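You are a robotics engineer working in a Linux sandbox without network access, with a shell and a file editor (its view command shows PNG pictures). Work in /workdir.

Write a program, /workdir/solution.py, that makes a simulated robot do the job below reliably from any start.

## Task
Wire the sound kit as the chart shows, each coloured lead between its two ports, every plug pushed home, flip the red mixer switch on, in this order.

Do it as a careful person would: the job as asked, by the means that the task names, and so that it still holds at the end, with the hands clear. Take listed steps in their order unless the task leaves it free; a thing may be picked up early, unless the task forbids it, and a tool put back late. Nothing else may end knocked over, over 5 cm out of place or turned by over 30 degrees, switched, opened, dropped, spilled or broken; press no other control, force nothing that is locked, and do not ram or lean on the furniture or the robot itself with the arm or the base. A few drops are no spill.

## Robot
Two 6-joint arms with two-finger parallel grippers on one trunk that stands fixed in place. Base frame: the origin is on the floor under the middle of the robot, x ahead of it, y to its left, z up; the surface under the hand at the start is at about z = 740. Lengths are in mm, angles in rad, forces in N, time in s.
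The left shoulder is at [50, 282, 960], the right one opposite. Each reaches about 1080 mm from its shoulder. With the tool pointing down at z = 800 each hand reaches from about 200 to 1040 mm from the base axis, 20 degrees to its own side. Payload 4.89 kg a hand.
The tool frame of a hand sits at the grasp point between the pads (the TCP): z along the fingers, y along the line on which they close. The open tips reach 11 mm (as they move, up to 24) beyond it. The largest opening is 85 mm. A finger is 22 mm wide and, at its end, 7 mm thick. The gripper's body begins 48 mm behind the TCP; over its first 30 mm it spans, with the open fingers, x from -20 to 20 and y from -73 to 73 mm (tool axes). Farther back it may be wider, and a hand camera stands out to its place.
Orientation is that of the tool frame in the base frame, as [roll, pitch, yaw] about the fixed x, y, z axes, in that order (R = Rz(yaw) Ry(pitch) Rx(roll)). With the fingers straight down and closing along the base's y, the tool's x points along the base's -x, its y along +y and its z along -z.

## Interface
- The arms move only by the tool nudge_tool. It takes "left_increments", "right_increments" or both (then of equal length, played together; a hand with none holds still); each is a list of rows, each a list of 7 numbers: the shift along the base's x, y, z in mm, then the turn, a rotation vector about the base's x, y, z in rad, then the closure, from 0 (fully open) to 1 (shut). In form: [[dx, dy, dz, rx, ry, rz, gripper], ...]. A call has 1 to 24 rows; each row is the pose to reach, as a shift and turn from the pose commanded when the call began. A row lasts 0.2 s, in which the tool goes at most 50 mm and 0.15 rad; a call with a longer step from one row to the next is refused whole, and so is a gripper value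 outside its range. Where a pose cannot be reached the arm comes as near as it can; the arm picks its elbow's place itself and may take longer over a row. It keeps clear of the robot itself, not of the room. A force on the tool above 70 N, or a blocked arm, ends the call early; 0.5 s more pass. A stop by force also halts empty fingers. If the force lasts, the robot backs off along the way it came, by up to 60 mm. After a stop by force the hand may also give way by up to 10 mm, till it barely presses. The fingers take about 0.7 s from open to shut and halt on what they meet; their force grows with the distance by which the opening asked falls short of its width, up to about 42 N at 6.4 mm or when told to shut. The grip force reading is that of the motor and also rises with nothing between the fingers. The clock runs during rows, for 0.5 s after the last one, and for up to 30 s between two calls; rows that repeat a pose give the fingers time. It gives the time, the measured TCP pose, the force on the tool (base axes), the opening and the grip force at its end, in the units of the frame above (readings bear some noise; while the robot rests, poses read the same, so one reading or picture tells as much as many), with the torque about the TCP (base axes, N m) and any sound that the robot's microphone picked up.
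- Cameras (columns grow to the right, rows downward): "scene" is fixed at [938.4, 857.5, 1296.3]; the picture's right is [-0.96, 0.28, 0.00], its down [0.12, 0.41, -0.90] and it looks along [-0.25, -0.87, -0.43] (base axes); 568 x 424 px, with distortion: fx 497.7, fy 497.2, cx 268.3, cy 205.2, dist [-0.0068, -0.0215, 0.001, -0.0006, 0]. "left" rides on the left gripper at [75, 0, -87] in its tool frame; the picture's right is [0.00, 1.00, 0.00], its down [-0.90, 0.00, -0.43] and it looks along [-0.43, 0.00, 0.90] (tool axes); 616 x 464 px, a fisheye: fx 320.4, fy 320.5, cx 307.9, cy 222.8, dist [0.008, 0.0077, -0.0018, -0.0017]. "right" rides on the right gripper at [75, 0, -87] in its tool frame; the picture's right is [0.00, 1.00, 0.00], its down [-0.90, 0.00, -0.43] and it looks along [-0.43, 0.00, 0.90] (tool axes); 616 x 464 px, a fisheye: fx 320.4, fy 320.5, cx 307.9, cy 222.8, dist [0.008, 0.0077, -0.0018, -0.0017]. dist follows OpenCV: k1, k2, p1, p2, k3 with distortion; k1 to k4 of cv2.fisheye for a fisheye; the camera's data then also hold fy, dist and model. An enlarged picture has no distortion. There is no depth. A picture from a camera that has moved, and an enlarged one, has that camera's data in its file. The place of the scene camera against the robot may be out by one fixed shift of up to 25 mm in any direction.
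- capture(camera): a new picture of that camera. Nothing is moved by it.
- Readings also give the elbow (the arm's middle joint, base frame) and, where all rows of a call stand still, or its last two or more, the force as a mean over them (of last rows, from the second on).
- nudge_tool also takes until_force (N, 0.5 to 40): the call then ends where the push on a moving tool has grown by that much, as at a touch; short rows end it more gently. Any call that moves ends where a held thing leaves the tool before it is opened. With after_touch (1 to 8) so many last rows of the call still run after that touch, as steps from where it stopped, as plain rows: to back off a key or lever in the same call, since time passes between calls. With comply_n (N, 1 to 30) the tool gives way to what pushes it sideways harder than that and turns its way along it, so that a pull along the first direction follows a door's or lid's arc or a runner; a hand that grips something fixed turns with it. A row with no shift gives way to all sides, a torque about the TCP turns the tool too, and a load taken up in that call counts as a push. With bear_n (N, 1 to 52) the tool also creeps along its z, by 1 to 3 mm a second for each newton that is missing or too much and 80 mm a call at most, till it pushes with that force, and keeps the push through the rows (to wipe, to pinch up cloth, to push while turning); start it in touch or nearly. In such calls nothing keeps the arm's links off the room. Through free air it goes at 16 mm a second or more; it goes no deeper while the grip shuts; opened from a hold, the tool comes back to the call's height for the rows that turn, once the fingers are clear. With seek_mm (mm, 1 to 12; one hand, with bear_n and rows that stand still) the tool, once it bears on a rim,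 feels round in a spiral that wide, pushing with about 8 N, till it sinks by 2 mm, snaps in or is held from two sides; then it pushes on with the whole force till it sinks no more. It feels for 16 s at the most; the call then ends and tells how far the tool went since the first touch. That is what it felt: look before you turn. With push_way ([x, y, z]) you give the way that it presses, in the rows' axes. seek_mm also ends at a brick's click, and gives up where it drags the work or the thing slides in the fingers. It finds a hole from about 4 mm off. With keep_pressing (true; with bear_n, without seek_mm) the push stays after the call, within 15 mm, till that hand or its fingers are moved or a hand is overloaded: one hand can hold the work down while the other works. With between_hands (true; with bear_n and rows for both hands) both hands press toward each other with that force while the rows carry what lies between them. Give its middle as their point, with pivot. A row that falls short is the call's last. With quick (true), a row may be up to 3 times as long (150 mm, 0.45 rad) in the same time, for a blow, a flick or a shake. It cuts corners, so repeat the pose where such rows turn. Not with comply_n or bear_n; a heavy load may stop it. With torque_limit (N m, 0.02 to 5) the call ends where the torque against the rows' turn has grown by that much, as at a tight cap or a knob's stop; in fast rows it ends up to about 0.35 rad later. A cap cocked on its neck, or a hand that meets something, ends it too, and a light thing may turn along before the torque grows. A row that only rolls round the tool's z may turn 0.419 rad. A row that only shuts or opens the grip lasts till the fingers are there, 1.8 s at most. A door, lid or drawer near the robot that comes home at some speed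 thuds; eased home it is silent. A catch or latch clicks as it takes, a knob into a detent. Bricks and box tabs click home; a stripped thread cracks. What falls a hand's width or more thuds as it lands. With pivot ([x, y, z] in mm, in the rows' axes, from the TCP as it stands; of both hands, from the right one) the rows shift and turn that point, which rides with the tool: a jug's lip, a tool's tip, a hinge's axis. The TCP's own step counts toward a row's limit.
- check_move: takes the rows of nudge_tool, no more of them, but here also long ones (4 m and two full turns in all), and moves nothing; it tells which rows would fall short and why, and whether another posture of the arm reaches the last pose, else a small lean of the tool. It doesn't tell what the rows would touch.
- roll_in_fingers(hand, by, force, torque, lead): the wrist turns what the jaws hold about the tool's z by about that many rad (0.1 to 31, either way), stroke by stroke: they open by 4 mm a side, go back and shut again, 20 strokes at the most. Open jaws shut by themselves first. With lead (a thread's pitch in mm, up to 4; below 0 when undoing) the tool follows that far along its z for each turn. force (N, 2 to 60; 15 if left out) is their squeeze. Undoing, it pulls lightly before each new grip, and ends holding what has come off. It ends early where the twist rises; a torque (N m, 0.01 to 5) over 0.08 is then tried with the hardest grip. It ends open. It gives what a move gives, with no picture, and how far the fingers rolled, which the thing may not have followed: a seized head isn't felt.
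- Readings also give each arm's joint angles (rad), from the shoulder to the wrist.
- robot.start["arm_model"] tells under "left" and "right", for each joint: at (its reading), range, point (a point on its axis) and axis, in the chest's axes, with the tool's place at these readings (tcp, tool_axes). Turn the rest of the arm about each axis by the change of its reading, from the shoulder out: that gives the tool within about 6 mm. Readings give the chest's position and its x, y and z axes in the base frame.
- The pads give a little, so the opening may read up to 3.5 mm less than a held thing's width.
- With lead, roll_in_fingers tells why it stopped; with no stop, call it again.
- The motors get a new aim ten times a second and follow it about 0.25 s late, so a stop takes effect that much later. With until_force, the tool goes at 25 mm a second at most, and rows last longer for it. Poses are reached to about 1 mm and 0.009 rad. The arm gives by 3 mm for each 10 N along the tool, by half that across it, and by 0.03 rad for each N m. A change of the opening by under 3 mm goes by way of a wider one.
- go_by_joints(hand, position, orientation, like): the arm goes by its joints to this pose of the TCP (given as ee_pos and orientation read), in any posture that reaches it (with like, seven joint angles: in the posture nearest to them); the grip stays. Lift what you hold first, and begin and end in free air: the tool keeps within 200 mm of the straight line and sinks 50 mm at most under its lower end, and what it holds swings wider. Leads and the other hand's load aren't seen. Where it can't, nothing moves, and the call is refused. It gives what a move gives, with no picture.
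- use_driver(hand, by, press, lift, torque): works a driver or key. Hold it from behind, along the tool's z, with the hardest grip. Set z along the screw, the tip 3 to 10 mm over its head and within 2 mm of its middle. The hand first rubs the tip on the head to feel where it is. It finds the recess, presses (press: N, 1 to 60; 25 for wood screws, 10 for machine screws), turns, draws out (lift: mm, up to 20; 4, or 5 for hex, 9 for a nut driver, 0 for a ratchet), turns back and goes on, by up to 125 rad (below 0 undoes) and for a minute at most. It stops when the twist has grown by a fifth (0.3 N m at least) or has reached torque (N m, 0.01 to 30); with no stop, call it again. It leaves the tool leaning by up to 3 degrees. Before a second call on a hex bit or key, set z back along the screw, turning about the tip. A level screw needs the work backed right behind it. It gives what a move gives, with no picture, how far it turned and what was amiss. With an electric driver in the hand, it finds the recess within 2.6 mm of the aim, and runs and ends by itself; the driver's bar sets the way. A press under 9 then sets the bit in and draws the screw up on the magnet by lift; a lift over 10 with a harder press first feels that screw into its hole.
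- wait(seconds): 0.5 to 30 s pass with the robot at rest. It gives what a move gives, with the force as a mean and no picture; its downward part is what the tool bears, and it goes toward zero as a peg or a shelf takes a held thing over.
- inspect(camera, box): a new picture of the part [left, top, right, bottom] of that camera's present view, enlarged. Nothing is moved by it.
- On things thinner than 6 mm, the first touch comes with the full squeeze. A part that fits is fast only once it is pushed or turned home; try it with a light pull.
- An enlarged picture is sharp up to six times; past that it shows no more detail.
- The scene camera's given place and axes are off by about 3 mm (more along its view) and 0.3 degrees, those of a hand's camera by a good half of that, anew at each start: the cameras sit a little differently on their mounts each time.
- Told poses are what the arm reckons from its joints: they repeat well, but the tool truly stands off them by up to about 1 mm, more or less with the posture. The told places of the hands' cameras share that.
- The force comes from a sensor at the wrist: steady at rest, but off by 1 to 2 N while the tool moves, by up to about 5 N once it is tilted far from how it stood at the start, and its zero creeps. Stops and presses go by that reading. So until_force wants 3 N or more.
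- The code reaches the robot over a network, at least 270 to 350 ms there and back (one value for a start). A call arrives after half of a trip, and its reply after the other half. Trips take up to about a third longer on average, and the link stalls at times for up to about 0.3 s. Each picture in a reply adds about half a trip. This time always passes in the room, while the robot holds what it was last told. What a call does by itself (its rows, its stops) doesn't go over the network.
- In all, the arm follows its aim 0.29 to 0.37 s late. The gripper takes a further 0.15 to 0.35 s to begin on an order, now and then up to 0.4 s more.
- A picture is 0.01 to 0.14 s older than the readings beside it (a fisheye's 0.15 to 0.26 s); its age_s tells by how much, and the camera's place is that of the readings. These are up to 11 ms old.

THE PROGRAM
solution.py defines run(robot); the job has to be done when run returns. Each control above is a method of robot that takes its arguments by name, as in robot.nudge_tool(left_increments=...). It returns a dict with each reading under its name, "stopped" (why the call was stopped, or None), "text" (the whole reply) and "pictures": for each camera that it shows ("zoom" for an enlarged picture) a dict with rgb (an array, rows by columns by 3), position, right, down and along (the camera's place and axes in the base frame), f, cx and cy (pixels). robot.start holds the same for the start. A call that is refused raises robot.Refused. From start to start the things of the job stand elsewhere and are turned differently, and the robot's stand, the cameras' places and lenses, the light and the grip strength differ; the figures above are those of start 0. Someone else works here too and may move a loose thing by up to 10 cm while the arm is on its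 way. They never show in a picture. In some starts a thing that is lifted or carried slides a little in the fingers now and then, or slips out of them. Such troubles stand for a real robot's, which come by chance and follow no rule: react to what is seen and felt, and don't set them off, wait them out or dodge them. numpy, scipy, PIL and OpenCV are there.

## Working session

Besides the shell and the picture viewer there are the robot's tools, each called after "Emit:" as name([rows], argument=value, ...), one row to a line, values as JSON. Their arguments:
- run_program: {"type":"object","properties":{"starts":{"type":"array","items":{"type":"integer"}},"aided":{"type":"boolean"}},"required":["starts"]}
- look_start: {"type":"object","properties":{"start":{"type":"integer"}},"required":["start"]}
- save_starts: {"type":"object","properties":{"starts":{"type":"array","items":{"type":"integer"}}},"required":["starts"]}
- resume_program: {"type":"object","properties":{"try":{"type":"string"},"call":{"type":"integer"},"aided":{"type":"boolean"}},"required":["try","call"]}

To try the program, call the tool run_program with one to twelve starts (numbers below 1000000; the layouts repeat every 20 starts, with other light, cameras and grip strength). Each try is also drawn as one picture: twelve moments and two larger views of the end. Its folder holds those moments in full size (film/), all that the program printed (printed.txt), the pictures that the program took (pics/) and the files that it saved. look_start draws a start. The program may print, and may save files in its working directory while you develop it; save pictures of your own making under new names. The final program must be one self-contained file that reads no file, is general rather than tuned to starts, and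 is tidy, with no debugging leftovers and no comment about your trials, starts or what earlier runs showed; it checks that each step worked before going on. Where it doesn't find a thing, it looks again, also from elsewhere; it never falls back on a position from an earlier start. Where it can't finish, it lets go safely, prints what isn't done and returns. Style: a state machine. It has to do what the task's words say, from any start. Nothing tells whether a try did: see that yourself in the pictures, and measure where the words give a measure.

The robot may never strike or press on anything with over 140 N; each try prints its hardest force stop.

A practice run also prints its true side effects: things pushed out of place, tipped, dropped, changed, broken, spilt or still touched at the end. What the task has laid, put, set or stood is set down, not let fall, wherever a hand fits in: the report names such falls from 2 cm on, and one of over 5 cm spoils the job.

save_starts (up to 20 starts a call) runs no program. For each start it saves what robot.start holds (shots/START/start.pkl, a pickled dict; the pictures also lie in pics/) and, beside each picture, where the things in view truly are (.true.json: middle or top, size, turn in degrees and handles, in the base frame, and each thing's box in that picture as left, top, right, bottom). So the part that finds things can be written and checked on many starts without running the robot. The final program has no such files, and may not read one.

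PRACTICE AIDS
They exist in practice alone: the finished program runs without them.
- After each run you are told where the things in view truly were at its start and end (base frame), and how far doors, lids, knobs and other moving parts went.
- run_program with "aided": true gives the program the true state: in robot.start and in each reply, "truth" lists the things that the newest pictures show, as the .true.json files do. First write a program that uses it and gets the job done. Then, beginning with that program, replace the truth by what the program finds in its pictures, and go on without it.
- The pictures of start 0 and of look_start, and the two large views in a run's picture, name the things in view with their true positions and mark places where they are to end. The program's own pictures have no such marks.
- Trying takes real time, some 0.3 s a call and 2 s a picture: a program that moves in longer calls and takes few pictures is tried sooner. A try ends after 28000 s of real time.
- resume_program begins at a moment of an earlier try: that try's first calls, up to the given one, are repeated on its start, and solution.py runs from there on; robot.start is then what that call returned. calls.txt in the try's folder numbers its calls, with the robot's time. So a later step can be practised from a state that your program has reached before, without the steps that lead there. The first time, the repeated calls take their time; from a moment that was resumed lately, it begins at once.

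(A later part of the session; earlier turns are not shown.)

View /workdir/tmp/m.png

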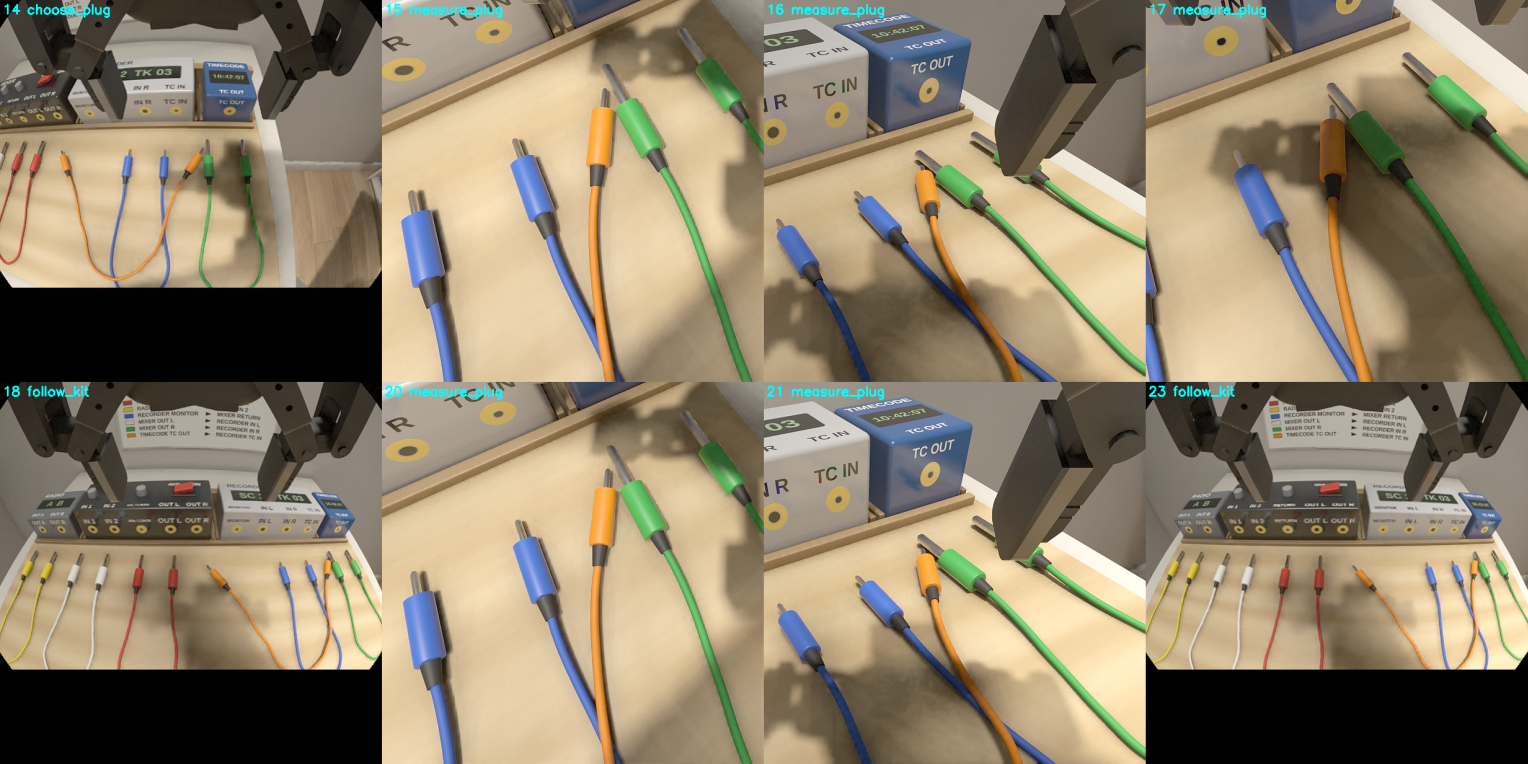

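```bash
cd /workdir && ls && cat build.py && wc -l src/*.py && python3 summ.py 018
```

```text
build.py
cam0.py
dbg.py
lib.py
lib0.py
mkresume.py
mont.py
pics
runs
shots
solution.py
src
start0
summ.py
tmp
import sys,glob
final='final' in sys.argv
extra=[a for a in sys.argv[1:] if a.endswith('.py')]
s=''.join(open(f).read() for f in sorted(glob.glob('src/*.py'))+extra)
if final: s=''.join(l for l in s.splitlines(True) if '#DBG' not in l)
open('lib.py' if 'lib' in sys.argv else 'solution.py','w').write(s.rstrip()+'\n')
   82 src/a_head.py
   82 src/b_view.py
  191 src/c_kit.py
  262 src/d_plug.py
   95 src/e_hand.py
  468 src/f_job.py
 1180 total
runs/018_start14 {'choose_plug': 4, 'measure_plug': 4, 'grasp': 4, 'carry': -11, 'lay_down': 16, 'follow_kit': 16}
   slides 0 9 9 21 36 12 12 21 36 15 15 21 36 12 15 21 | hits 0 0 0 0 0 0 0 0 0 0 0 0 0 0 0 0 | back 0
   lying min 0.85 held min 0 entry stops 1 gapmax 0.0 pushmax -0.0 LAG 11
        carried 0 0.0 [-0.4 -0.5  0.6] STOP injected
        blocked [-0.1 -0.3  1.7] [-0.5 -0.3  4. ]
        blocked [-0.1  0.1  0.5] [-0.4 -0.8  4. ]
        blocked [0.2 0.  0.3] [-0.  -1.2  4.8]
        blocked [0.7 0.2 1.1] [-0.4 -1.1  5.1]
        blocked [-0.1  0.   1. ] [-0.2 -1.6  4.7]
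        blocked [-0.3  0.4  0.1] [-0.2 -1.4  4.7]
        blocked [-0.1  0.  -0.3] [-0.5 -0.8  4.9]
        blocked [-0.3  0.1  1.2] [ 0.2 -1.5  5.3]
        blocked [-0.7  1.   0. ] [-0.8 -0.5  4.7]
        STOP stopped in row 2 (left hand): the held thing left the tool; the commanded pose is now the measured one
        blocked [-0.5  0.1  0.5] [-0.5 -4.   5.1]
        blocked [0.4 0.4 1.8] [-0.1 -4.3  4.9]
        blocked [-1.   0.7 -0.1] [ 0.2 -3.7  4.8]
        blocked [-0.6  0.8 -0.1] [-0.1 -0.8  5.2]
        blocked [-0.5  0.9  0. ] [-0.6 -1.   5. ]
        blocked [-0.7  1.  -0.3] [ 0.1 -0.9  5.6]
runs/018_start18 {'choose_plug': 7, 'measure_plug': 7, 'grasp': 6, 'carry': 5, 'push_home': 1, 'check_plug': 1, 'regrip': 1, 'lay_down': 6, 'follow_kit': 7, 'pull_aside': 1}
   slides 0 0 6 0 0 54 0 0 0 0 9 0 0 0 0 0 0 42 | hits 0 0 42 0 0 0 0 0 0 0 0 0 0 0 0 0 0 0 | back 0 0 0 0 0 0 0 30 0 18 40 0 0 0 0 0 70
   lying min 0.17 held min 0.86 entry stops 2 gapmax 6.7 pushmax 15.0 LAG 3
        carried 0 0.0 [ 1.1  0.3 -0.6] STOP injected
        slid [-1.3 -2.1 -0.5] -4.8
        carried 0 0.0 [ 0.5  0.9 -0.8] STOP injected
        blocked [-1.   1.9  2.6] [ 0.7 -1.3  6.6]
      340 pull_aside 5 49 154
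        aside [-30.  -0.   0.]
        carried 0 0.0 [ 0.6  0.1 -0.4] STOP injected
runs/018_start2 {'choose_plug': 20, 'measure_plug': 19, 'grasp': 19, 'carry': 15, 'line_up': 9, 'enter_port': 6, 'push_home': 8, 'check_plug': 4, 'lay_down': 19, 'follow_kit': 19, 'regrip': 3, 'pull_aside': 2, 'check_wiring': 1}
   slides 0 0 15 0 0 0 0 0 0 0 0 0 0 0 30 54 0 0 0 0 0 0 18 45 0 39 54 24 21 36 51 | hits 0 0 0 0 0 0 0 0 0 0 0 0 0 0 17 46 0 2 1 3 4 9 39 0 0 0 28 28 30 0 5 | back 0 0 0 0 0 0 0 0 0 0 40 0 0 0 56 10 0 8 39 10 9 47 56 0 68 0 9
   lying min 0.57 held min 0.72 entry stops 2 gapmax 8.1 pushmax 26.0 LAG 9
        blocked [-0.9 -1.5  1. ] [0.5 0.1 3.4]
        carried 0 0.0 [-1.1 -1.3 -0.3] STOP injected
        slid [0.3 3.6 0.7] 3.2
        carried 0 0.0 [-0.5 -2.1  0.6] STOP injected
        carried 0 0.0 [ 0.6 -2.2 -0.4] STOP injected
      807 pull_aside 7 99 347
        aside [ 21. -21.   0.]
        slid [ 0.5  2.7 -0.5] 1.2
        carried 9 2.5 [-1.4  1.  10.2] STOP stopped in row 2 (left hand): the force on the tool changed by as much as was asked; the com
      1454 pull_aside 9 182 636
        aside [ 21. -21.   0.]
        slid [0.8 4.1 1.7] -0.7
        slid [0.3 2.9 0.6] 0.7
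runs/018_start7 {'choose_plug': 5, 'measure_plug': 5, 'grasp': 5, 'carry': 5, 'lay_down': 5, 'follow_kit': 5, 'push_home': 1, 'check_plug': 1, 'regrip': 1}
   slides 0 0 0 0 0 0 0 0 0 0 0 0 0 0 0 0 39 | hits 0 0 0 0 0 0 0 0 0 0 0 0 0 0 0 0 0 | back 0 0 0 0 0 0 0 0 0 0 0 14 0 0 0 0 70
   lying min 0.60 held min 0.93 entry stops 2 gapmax 5.9 pushmax 17.7 LAG 1
        carried 0 0.0 [ 0.3  1.7 -0.8] STOP injected
        carried 0 0.0 [ 1.8 -0.4 -0.2] STOP injected
        slid [1.1 3.1 0.5] -0.4
        carried 0 0.0 [ 0.8 -0.2 -0.6] STOP injected
runs/018_start8 {'choose_plug': 8, 'measure_plug': 8, 'grasp': 6, 'carry': 5, 'lay_down': 6, 'follow_kit': 8, 'pull_aside': 1, 'push_home': 1, 'check_plug': 1, 'regrip': 1}
   slides 0 54 0 0 0 0 0 0 0 0 0 0 12 0 0 0 0 0 | hits 0 1 47 0 0 0 0 0 0 0 0 0 0 0 0 0 0 45 | back 0 0 0 0 0 0 0 0 0 0 38 0 0 0 0 20 38
   lying min 0.23 held min 0.93 entry stops 2 gapmax 12.5 pushmax 15.2 LAG 1
        blocked [-2.  -0.7  0.1] [ 0.4 -0.5  4.3]
      116 pull_aside 11 18 49
        aside [-21. -21.   0.]
        slid [-0.3 -2.2 -1.7] -11.4
        carried 0 0.0 [-0.7 -0.1 -1.4] STOP injected
        carried 0 0.0 [-1.8 -0.3 -1.3] STOP injected
        carried 0 0.0 [-2.2 -0.3 -1.6] STOP injected
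        slid [-0.3  1.1  0.2] -4.2
        gap #128 yellow -0.7 share 0.82 ring None
runs/018_start9 {'choose_plug': 7, 'measure_plug': 7, 'grasp': 7, 'carry': 7, 'line_up': 1, 'enter_port': 1, 'push_home': 1, 'check_plug': 1, 'lay_down': 7, 'follow_kit': 7, 'regrip': 1}
   slides 0 0 0 0 0 0 0 0 0 3 0 21 0 0 0 27 54 0 33 | hits 0 0 0 0 0 0 0 0 0 0 0 0 0 0 0 21 52 0 0 | back 0 0 0 0 0 0 30 0 0 0 37 31 0 0 0 0 59 0 62
   lying min 0.67 held min 0.86 entry stops 1 gapmax 19.3 pushmax 12.4 LAG 4
        slid [-0.1 -4.3 -0.2] -10.3
        carried 0 0.0 [-0.1  0.   0.1] STOP injected
        carried 30 0.0 [-0.4  0.4  0.4] STOP injected
        carried 0 0.0 [-1.4  0.1  0. ] STOP injected
        carried 0 11.9 [ 2.9 -2.  -4.7] STOP stopped in row 5 (left hand): the force on the tool changed by as much as was asked; the co
```

```bash
cd /workdir && cat src/f_job.py
```

```text
# ---------------------------------------------------------------- the job

TILT = 20.0                     # lean of the fingers, which keeps the gripper off the devices
GRIP_BACK = 26.0                # from a plug's front back to the TCP
CARRY_HEIGHT, SAFE_HEIGHT = 54.0, 130.0
HELD_TILTS = 5.0, 35.0          # leans of the fingers with which a plug can go in
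MOST_PULL = 10.0                # N on a lead; much more would drag the kit along
HOME_GAP = 1.8                  # the most that a plug which is home seems to stand off the face
PARKED = np.array([330.0, -480.0, 1120.0])
LOOKOUTS = np.array([[500.0, 50.0, 1180.0], [700.0, 200.0, 1150.0], [600.0, -100.0, 1150.0]])


class GiveUp(Exception):
    pass


def report(job, what, plug, view, share):  #DBG
    k = job.kit; w = k.axes @ plug.way  #DBG
    line = f'  {what} #{view.index} {plug.colour} {k.local(plug.front).round(1)} yaw {np.degrees(np.arctan2(w[0], w[1])):.1f} pitch {np.degrees(np.arcsin(w[2])):.1f} share {share:.2f}'  #DBG
    ts = [t for t in PICS[view.index]['truth'] or [] if t['name'] == plug.colour + ' plug']  #DBG
    if ts:  #DBG
        c = plug.at((plug.pin - 40) / 2); t = min(ts, key=lambda t: np.linalg.norm(t['centre'] - c))  #DBG
        line += f" | err {(k.axes @ (c - t['centre'])).round(1)} tilt {t.get('tilt')}"  #DBG
    PICS[view.index].update(kit=(k.origin, k.axes), plug=(plug.colour, plug.front, plug.way), what=what)  #DBG
    log(line)  #DBG
#DBG
#DBG
class Job:
    """The state machine: each state does one step, checks it and gives the next state."""

    def __init__(self, robot):
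        self.robot, self.hand, self.tries = robot, Hand(robot, "left"), collections.Counter()
        self.overviews = [View(picture) for picture in robot.start["pictures"].values()]
        self.kit = self.ports = self.wiring = None
        self.places, self.order, self.false_plugs = {}, [], []
        self.port = self.plug = self.survey = self.clutter = self.held = None
        self.home, self.snapped, self.checked, self.switched_on = set(), set(), False, False

    def run(self):
        state, ending = self.park_right_hand, False
        while state:
            TAG[0] = state.__name__; log(f'{self.hand.reply["clock"]:.0f}', TAG[0], self.port, len(PICS), CALLS[0])  #DBG
            try:
                state = state()
            except (GiveUp, self.robot.Refused) as trouble:
                print("Stopped:", trouble)
                state, ending = None if ending else self.finish, True
        self.tell()

    def tell(self):
        loose = [port + 1 for port in range(len(PORT_U)) if port not in self.home]
        if loose:
            print("Not done: no plug is home in ports", loose, "(from the left).")
        if not self.switched_on:
            print("Not done: the mixer is not switched on.")
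        if self.switched_on and not loose:
            print("All plugs are home and the mixer is on.")

    # ------------------------------------------------------------ helpers

    def attempt(self, what, most):
        """Count a try at something, from 0; give up when the allowed ones are spent."""
        self.tries[what] += 1
        if self.tries[what] > most:
            raise GiveUp("could not " + what)
        return self.tries[what] - 1

    def option(self, what, options):
        """The next way of trying something."""
        return options[self.attempt(what, len(options))]

    def facing(self, yaw=0.0, tilt=TILT):
        return tool_axes(turn(UP * np.radians(yaw)) @ self.kit.axes[1], tilt)

    def height(self, point):
        return point[2] - self.kit.origin[2]

    def above(self, point, height):
        return np.array([*point[:2], self.kit.origin[2] + height])

    def travel(self, to, axes, height=SAFE_HEIGHT):
        """Take the empty hand somewhere, over the top of everything."""
        hand = self.hand
        if self.height(hand.aim) < height - 35:
            hand.move(self.above(hand.aim, height), rest=0)
        path = [self.above(hand.aim, height)] if self.height(hand.aim) < height - 5 else []
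        path += [(self.above(to, height), axes)] if self.height(to) < height - 5 else []
        if not hand.move(*path, (to, axes), opening=85.0, step=45, rest=3):
            self.attempt("move the arm freely", 6)

    def grasp_pose(self, plug, tilt):
        """The tool's pose with the pads on the plug's body and the tips just off the ground."""
        point, lean = plug.at(-GRIP_BACK), np.radians(tilt)
        tips = 24 * np.cos(lean) + 11 * np.sin(lean)
        ground = min(self.height(point) - plug.radius + 2, 0)
        height = max(ground + 1.2, self.height(point) - 9.3) + tips
        return self.above(point, height), tool_axes(plug.way, tilt)

    def take_hold(self):
        """Shut the fingers; True if they hold the plug's body, whose pose in them is noted."""
        self.hand.grip(0)
        log('  grip', self.hand.width, self.hand.force.round(1))  #DBG
        held = self.plug.into(self.hand.tool())
        self.held = Plug(held.colour, held.front * [1, 0, 1], held.way * [1, 0, 1])
        return self.holds_body()

    def holds_body(self):
        return abs(self.hand.width - 2 * self.plug.radius) < 1.3

    def let_go(self):
        self.hand.grip(2 * self.plug.radius + 11)
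        self.held = None
        self.hand.move(self.hand.aim - 45 * self.hand.aim_axes[:, 2], step=15, rest=0)

    def held_tilt(self):
        """The lean of the fingers at which the held plug is level."""
        return np.degrees(np.arcsin(self.held.way[2]))

    def look_at_grip(self):
        """A picture of the held plug, and where that should be."""
        view = self.hand.look(self.held.out_of(self.hand.tool()).front, 85)
        return view, self.held.out_of(view.tool)

    def port_pose(self):
        """The tool's pose at which the held plug is home in its port."""
        axes = self.facing(0, self.held_tilt())
        return self.ports[self.port] - axes @ self.held.front, axes

    def pin_depth(self):
        """How far the held plug's pin is in the port."""
        tip = self.held.out_of(self.hand.tool()).at(self.plug.pin)
        return (tip - self.ports[self.port]) @ self.kit.axes[1]

    def plug_in(self, port):
        return Plug(self.wiring[port], self.ports[port], self.kit.axes[1])

    # ------------------------------------------------------------ states: the kit

    def park_right_hand(self):
        Hand(self.robot, "right").move(PARKED, step=45, rest=0)
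        return self.find_board

    def find_board(self):
        lookout = self.option("find the board", [None, *LOOKOUTS])
        if lookout is not None:
            self.hand.move(np.append(self.hand.aim[:2], lookout[2]),
                           (lookout, tool_axes(lookout, 0)), step=45, rest=3)
            self.overviews.append(self.hand.look())
        self.kit = guess_kit(self.overviews)
        return self.find_ports if self.kit else self.find_board

    def find_ports(self):
        attempt = self.attempt("find the ports", 12)
        self.travel(self.kit.world([(291, 220, 360)[attempt % 3], -130, 200]), self.facing())
        view = self.hand.look()
        kit = match_ports(view, self.kit)
        if kit is None:
            return self.find_board if attempt % 3 == 2 else self.find_ports
        self.kit, self.hand.wood = kit, wood_tint(view, kit)
        return self.measure_kit

    def measure_kit(self):
        hand, shift = self.hand, self.option("measure the kit", (0, 25, -25))
        views = [hand.look()]
        for u, n, yaw, tilt in [(545, -90, -30, 20), (430, -90, 35, 20), (330, -110, 0, 0),
                                (250, -70, 0, 45), (140, -100, -30, 25), (25, -90, 25, 20)]:
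            self.travel(self.kit.world([u + shift + 72 * np.tan(np.radians(yaw)), n, SAFE_HEIGHT]),
                        self.facing(yaw, tilt))
            views.append(hand.look(self.kit.world([u, 0, PORT_HEIGHT]), 130))
        fit = adjust_kit(views, self.kit)
        if fit is None:
            return self.find_ports
        hand.mount_error, self.kit, self.ports = fit
        self.places = {colour: lead_place(views[0], self.kit, colour) for colour in TINT}
        log('  places', self.places)  #DBG
        return self.read_chart

    def read_chart(self):
        place = self.option("read the chart", [(290, -100, 300), (250, -130, 250), (330, -60, 330),
                                               (290, -160, 340)])
        self.travel(self.kit.world(place), self.facing(0, 65))
        self.wiring = read_chart(self.hand.look(self.kit.world([290, 230, 160]), 150), self.kit)
        if self.wiring is None:
            return self.read_chart

        def turn_of(colour):
            """Each lead moves into room that those before it have left."""
            goal = np.mean([u for u, c in zip(PORT_U, self.wiring) if c == colour])
            return -goal if goal > self.places[colour] else goal

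        self.order = sorted(TINT, key=turn_of)
        return self.choose_plug

    def follow_kit(self):
        """After a surprise, see whether the whole kit has been moved."""
        self.travel(self.kit.world([291, -130, 200]), self.facing())
        kit = match_ports(self.hand.look(), self.kit)
        if kit is not None:
            kit.origin[2] = self.kit.origin[2]
            ports = kit.world(self.kit.local(self.ports))
            log('  kit moved', np.linalg.norm(ports - self.ports, axis=1).max().round(1))  #DBG
            if np.linalg.norm(ports - self.ports, axis=1).max() > 8:
                self.kit, self.ports = kit, ports
        return self.choose_plug

    # ------------------------------------------------------------ states: one plug

    def choose_plug(self):
        empty = [port for port in range(len(PORT_U)) if port not in self.home]
        if not empty:
            return self.switch_on if self.checked else self.check_wiring
        colour = min((self.wiring[port] for port in empty), key=self.order.index)
        ports = [port for port in empty if self.wiring[port] == colour]
        self.attempt(f"plug in the {colour} lead", 16)
        u, n = [(0, -110), (-70, -160), (70, -130), (0, -230)][self.tries["misses"] % 4]
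        self.travel(self.kit.world([np.clip(self.places[colour] + u, 60, 580), n, 170]),
                    self.facing(0, 5))
        self.survey = self.hand.look()
        spots = spot_plugs(self.survey, self.kit, colour, map(self.plug_in, self.home))
        spots = [(score, plug) for score, plug in spots
                 if not any(other.colour == colour and other.distance(plug.at(-15)) < 8
                            for other in self.false_plugs)]
        plugs = [plug for score, plug in spots[:len(ports)] if score > 0.7 * spots[0][0]]
        if not plugs:
            self.false_plugs = []
            return self.miss(colour)
        places = [self.kit.local(plug.front)[0] for plug in plugs]
        # The plug on the side of the ports leads; if that snagged, the other one does.
        if (np.mean(PORT_U[ports]) > np.mean(places)) != self.tries["snags", colour] % 2:
            self.plug, self.port = plugs[np.argmax(places)], ports[-1]
        else:
            self.plug, self.port = plugs[np.argmin(places)], ports[0]
        return self.measure_plug

    def miss(self, colour):
        """Look from elsewhere next time; after a round of that, the other leads go first."""
        self.tries["misses"] += 1
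        if self.tries["misses"] % 4 == 0:
            self.order.sort(key=colour.__eq__)
        return self.follow_kit

    def measure_plug(self):
        plug, views = self.plug, []
        right, ahead, _ = self.kit.axes @ plug.way
        yaw = np.clip(np.degrees(np.arctan2(-right, ahead)), -75, 75)
        frame = Frame(self.above(plug.at(-GRIP_BACK), 0), level_axes(self.facing(yaw)[:, 2]))
        for *place, tilt in [(40, 32, 112, 5), (-45, -85, 102, TILT), (0, 0, 102, TILT)]:
            self.travel(frame.world(place), self.facing(yaw, tilt), 102 if views else SAFE_HEIGHT)
            views.append(self.hand.look(plug.at(-25), 130))
        fits = []
        for lift in (0, -9, 12, 25):
            start = Plug(plug.colour, self.survey.onto_level(plug.front, plug.front[2] + lift), plug.way)
            fits.append(fit_plug(views, start, [5, 5, 4, 0.2, 0.15]))
            if fits[-1][1] > 0.7:
                break
        self.plug, share = max(fits, key=lambda fit: fit[1])
        report(self, 'lying', self.plug, views[-1], share)  #DBG
        if share < 0.35:
            self.false_plugs.append(plug)
            return self.miss(plug.colour)
        self.places[plug.colour] = self.kit.local(self.plug.front)[0]
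        self.false_plugs, self.tries["misses"] = [], 0
        self.clutter = find_clutter(views, self.plug, self.kit.origin[2])
        return self.grasp

    def grasp(self):
        """Come down where no other lead is in the way, slide along to the body and grip it."""
        hand, plug = self.hand, self.plug
        point, axes = self.grasp_pose(plug, TILT)
        over_devices = self.kit.local(point + axes @ hand.camera.origin)[1] > -45
        if over_devices or not hand.can_reach(point, axes):
            point, axes = self.grasp_pose(plug, 0)
        least_slide = (0, 0, 21, 36)[self.tries["bad grips"] % 4]
        slide, opening = plan_landing(plug, self.clutter, point, axes, least_slide)
        landing = point - slide * level_axes(plug.way)[1] + 4 * UP
        log(f'  plan ({slide}, {opening}) hits', crowding(self.clutter, landing - 4 * UP, axes, opening), 'direct', crowding(self.clutter, point, axes, opening))  #DBG
        hand.move((self.above(landing, 102), axes), landing - 50 * axes[:, 2], opening=opening)
        if not hand.move(landing, point + 4 * UP, point, step=5, until_force=8):
            log('  blocked', hand.force.round(1), (level_axes(plug.way) @ (hand.position - point)).round(1))  #DBG
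            hand.move(hand.aim + 3 * UP)
        good = self.take_hold()
        if good and (slide or crowding(self.clutter, point, axes, opening)):
            good = not lead_caught(*self.look_at_grip())
        self.tries["bad grips"] = 0 if good else self.tries["bad grips"] + 1
        if good:
            return self.carry
        return self.pull_aside if hand.width > 1.5 else self.lay_down

    def pull_aside(self):
        """Move a plug that is not cleanly held a little, to where there is more room."""
        hand, (right, ahead, _) = self.hand, level_axes(self.plug.way)
        point, axes = self.grasp_pose(self.plug, TILT)
        shifts = [30 * (np.sin(angle) * right - np.cos(angle) * ahead)
                  for angle in np.radians([0, 45, -45, 90, -90])]
        shift = min(shifts, key=lambda shift: crowding(self.clutter, point + shift, axes, 27)
                    + 2 * shift @ self.kit.axes[1])
        log('  aside', (level_axes(self.plug.way) @ shift).round())  #DBG
        hand.move(hand.aim + 5 * UP, hand.aim + 5 * UP + shift, step=5, until_force=MOST_PULL)
        return self.lay_down

    def carry(self):
        """Draw the plug out from under other leads and take it before its port."""
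        hand, kit, plug = self.hand, self.kit, self.plug
        back = max(covered_length(plug, self.clutter), kit.local(plug.at(plug.pin))[1] + 8, 0)
        clear = hand.aim + 5 * UP * (self.height(plug.front) < 20)
        drawn = clear - back * level_axes(plug.way)[1]
        axes = self.facing(0, np.clip(self.held_tilt(), *HELD_TILTS))
        point = self.ports[self.port] - 62 * kit.axes[1] - axes @ self.held.front
        over = point + (CARRY_HEIGHT - PORT_HEIGHT) * UP
        arrived = hand.move(clear, drawn, np.append(drawn[:2], over[2]), (over, axes), point,
                            step=20, rest=3, until_force=MOST_PULL)
        log('  carried', round(back), hand.width, hand.force.round(1), arrived or 'STOP ' + hand.reply['stopped'])  #DBG
        if arrived and self.holds_body():
            return self.line_up
        if hand.width > 1.5:
            self.tries["snags", plug.colour] += 1
            hand.move(hand.aim + np.clip(clear - hand.aim, -20, 20) * [1, 1, 0], step=10)
        return self.lay_down

    def line_up(self):
        """See how the plug sits in the fingers and where the port is."""
        kit, doubts = self.kit, self.attempt(f"line up at port {self.port + 1}", 9)
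        view, expected = self.look_at_grip()
        plug, share = fit_held_plug(view, expected)
        report(self, 'held', plug, view, share)  #DBG
        log('  slid', (expected.frame().local(plug.at(-20)) + [0, 20, 0]).round(1), round(np.degrees(np.arcsin(plug.into(view.tool).way[2])) - self.held_tilt(), 1))  #DBG
        self.held = plug.into(view.tool)
        port = locate_port(view, kit, self.ports[self.port], 0.5)
        log('  ring', None if port is None else (kit.axes @ (port - self.ports[self.port])).round(1))  #DBG
        if port is not None:
            self.ports[self.port] = port
        room = (self.ports[self.port] - self.port_pose()[0]) @ kit.axes[1]
        sits_well = HELD_TILTS[0] < self.held_tilt() < HELD_TILTS[1] and 21 < room < 36
        sure = share > 0.75 and port is not None
        if sits_well and (sure or doubts % 3 == 2) and not (doubts < 4 and lead_caught(view, plug)):
            return self.enter_port
        return self.lay_down

    def enter_port(self):
        """Bring the pin into the port, feeling for it if it meets the rim."""
        hand, into, pin = self.hand, self.kit.axes[1], self.plug.pin
        point, axes = self.port_pose()
        hand.move((point - (pin + 6) * into, axes), step=5, until_force=7)
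        hand.sounds = ""
        free = hand.move(point - (pin - 9) * into, step=1.0, until_force=7, rest=0)
        log('  entry', free, round(self.pin_depth(), 1), (self.kit.axes @ (hand.position - point)).round(1), (self.kit.axes @ hand.force).round(1))  #DBG
        if not free and self.holds_body():
            hand.seek(into, 15)
            log('  seek', round(self.pin_depth(), 1), (self.kit.axes @ (hand.position - point)).round(1), (self.kit.axes @ hand.force).round(1), hand.reply['stopped'])  #DBG
        return self.push_home if self.pin_depth() > 5 or not self.holds_body() else self.lay_down

    def push_home(self):
        """Push till the plug has snapped in and bears on the face."""
        hand, into = self.hand, self.kit.axes[1]
        if self.holds_body():
            hand.move(hand.aim + into * max(self.plug.pin - self.pin_depth() + 3, 0), step=3,
                      until_force=20)
        for _ in range(8):
            push = -hand.force @ into
            log('  push', round(self.pin_depth() - self.plug.pin, 1), (self.kit.axes @ hand.force).round(1), hand.sounds)  #DBG
            if push > (9 if "snap" in hand.sounds else 22) or not self.holds_body():
                break
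            hand.move(hand.aim + 1.5 * into, rest=1)
        if "snap" in hand.sounds:
            self.snapped.add(self.port)
        elif self.holds_body() and self.port not in self.snapped:
            return self.lay_down
        hand.move(hand.aim + into * ((hand.position - hand.aim) @ into + 1), rest=1)
        self.let_go()
        return self.check_plug

    def check_plug(self):
        """Look whether the plug stands against the face; where it is hidden, its snap counts."""
        kit, port, colour = self.kit, self.ports[self.port], self.wiring[self.port]
        self.home.add(self.port)
        for side, height in [(0, 95), (25, 110)]:
            self.travel(self.above(port + [side, -38, 0] @ kit.axes, height), self.facing(), 95)
            view = self.hand.look(port - 15 * kit.axes[1], 70)
            gap, self.plug = gap_to_face(view, kit, port, colour)
            if self.plug and gap < HOME_GAP + self.tries[f"seat plug {self.port + 1}"]:
                return self.choose_plug
        if not self.plug and self.port in self.snapped and locate_port(view, kit, port, 0.85) is None:
            return self.choose_plug
        self.home.discard(self.port)
        if not self.plug or gap > 5:
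            self.snapped.discard(self.port)
        self.places[colour] = PORT_U[self.port]
        return self.regrip if self.plug else self.follow_kit

    def regrip(self):
        """Take hold again of a plug that is in its port but not home."""
        hand, plug = self.hand, self.plug
        self.attempt(f"seat plug {self.port + 1}", 3)
        point, axes = self.grasp_pose(plug, TILT)
        hand.move((point - 45 * axes[:, 2], axes), opening=2 * plug.radius + 11, rest=4)
        hand.move(point, step=5, until_force=8)
        hand.sounds = ""
        self.take_hold()
        return self.push_home

    def lay_down(self):
        """Draw what the fingers hold clear of the ports, set it on the board and let go."""
        hand, kit = self.hand, self.kit
        self.places[self.plug.colour] = kit.local(hand.position)[0]
        if hand.width > 1.5:
            back = kit.local(hand.aim)[1] + 85
            if back > 0 and not hand.move(hand.aim - back * kit.axes[1], step=5, until_force=18):
                if self.pin_depth() > 0:
                    self.let_go()
                    return self.check_plug
            hand.move(self.above(hand.aim, 27), step=5, until_force=8)
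        self.let_go()
        return self.follow_kit

    # ------------------------------------------------------------ states: the end

    def check_wiring(self):
        """Look over all plugs once more; one that seems loose gets a close look."""
        for ports in np.arange(len(PORT_U))[::-1].reshape(4, 3).tolist():
            ports = [port for port in ports if not self.tries["checked", port]]
            if not ports:
                continue
            middle = self.ports[ports].mean(0)
            self.travel(middle + [0, -20, 100] @ self.kit.axes, self.facing())
            view = self.hand.look(middle - 15 * self.kit.axes[1], 150)
            for self.port in ports:
                self.tries["checked", self.port] += 1
                gap, plug = gap_to_face(view, self.kit, self.ports[self.port], self.wiring[self.port])
                if not plug or gap > HOME_GAP:
                    return self.check_plug
        self.checked = True
        return self.switch_on

    def switch_on(self):
        """Look at the rocker, and press its raised end till it lies the other way."""
        hand, kit, views = self.hand, self.kit, []
        shift = self.option("switch the mixer on", (0, 0, 25, -25, 0))
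        for n, z, tilt in [(-70, SAFE_HEIGHT, 45), (40, 160, 15)]:
            self.travel(kit.world([260 + shift, n, z]), self.facing(0, tilt))
            views.append(hand.look(kit.world([260, 45, 85]), 110))
        rocker = find_rocker(views, kit)
        if rocker is None:
            return self.switch_on
        middle, slope = rocker
        if slope < -0.05:
            self.switched_on = True
            return self.finish
        point = middle + [15, 2, 26.3] @ kit.axes
        hand.move((point + 25 * UP, self.facing()), opening=0, rest=6)
        hand.sounds = ""  #DBG
        hand.move(point - 6 * UP, step=1.5, until_force=10)
        log('  press', (hand.position - point).round(1), hand.force.round(1), hand.sounds)  #DBG
        hand.move(point + 40 * UP)
        return self.switch_on

    def finish(self):
        if self.held is not None:
            self.lay_down()
        if self.kit is not None:
            self.travel(self.kit.world([290, -200, 300]), self.facing())


def run(robot):
    job = Job(robot)  #DBG
    try: job.run()  #DBG
    finally: pickle.dump(PICS, open('out.pkl', 'wb')); pickle.dump({k: (v.origin, v.axes) if k == 'kit' and v else v for k, v in dict(kit=job.kit, ports=job.ports, mount=job.hand.mount_error, wood=job.hand.wood, wiring=job.wiring, order=job.order).items()}, open('state.pkl', 'wb'))  #DBG
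    return  #DBG
    Job(robot).run()
```

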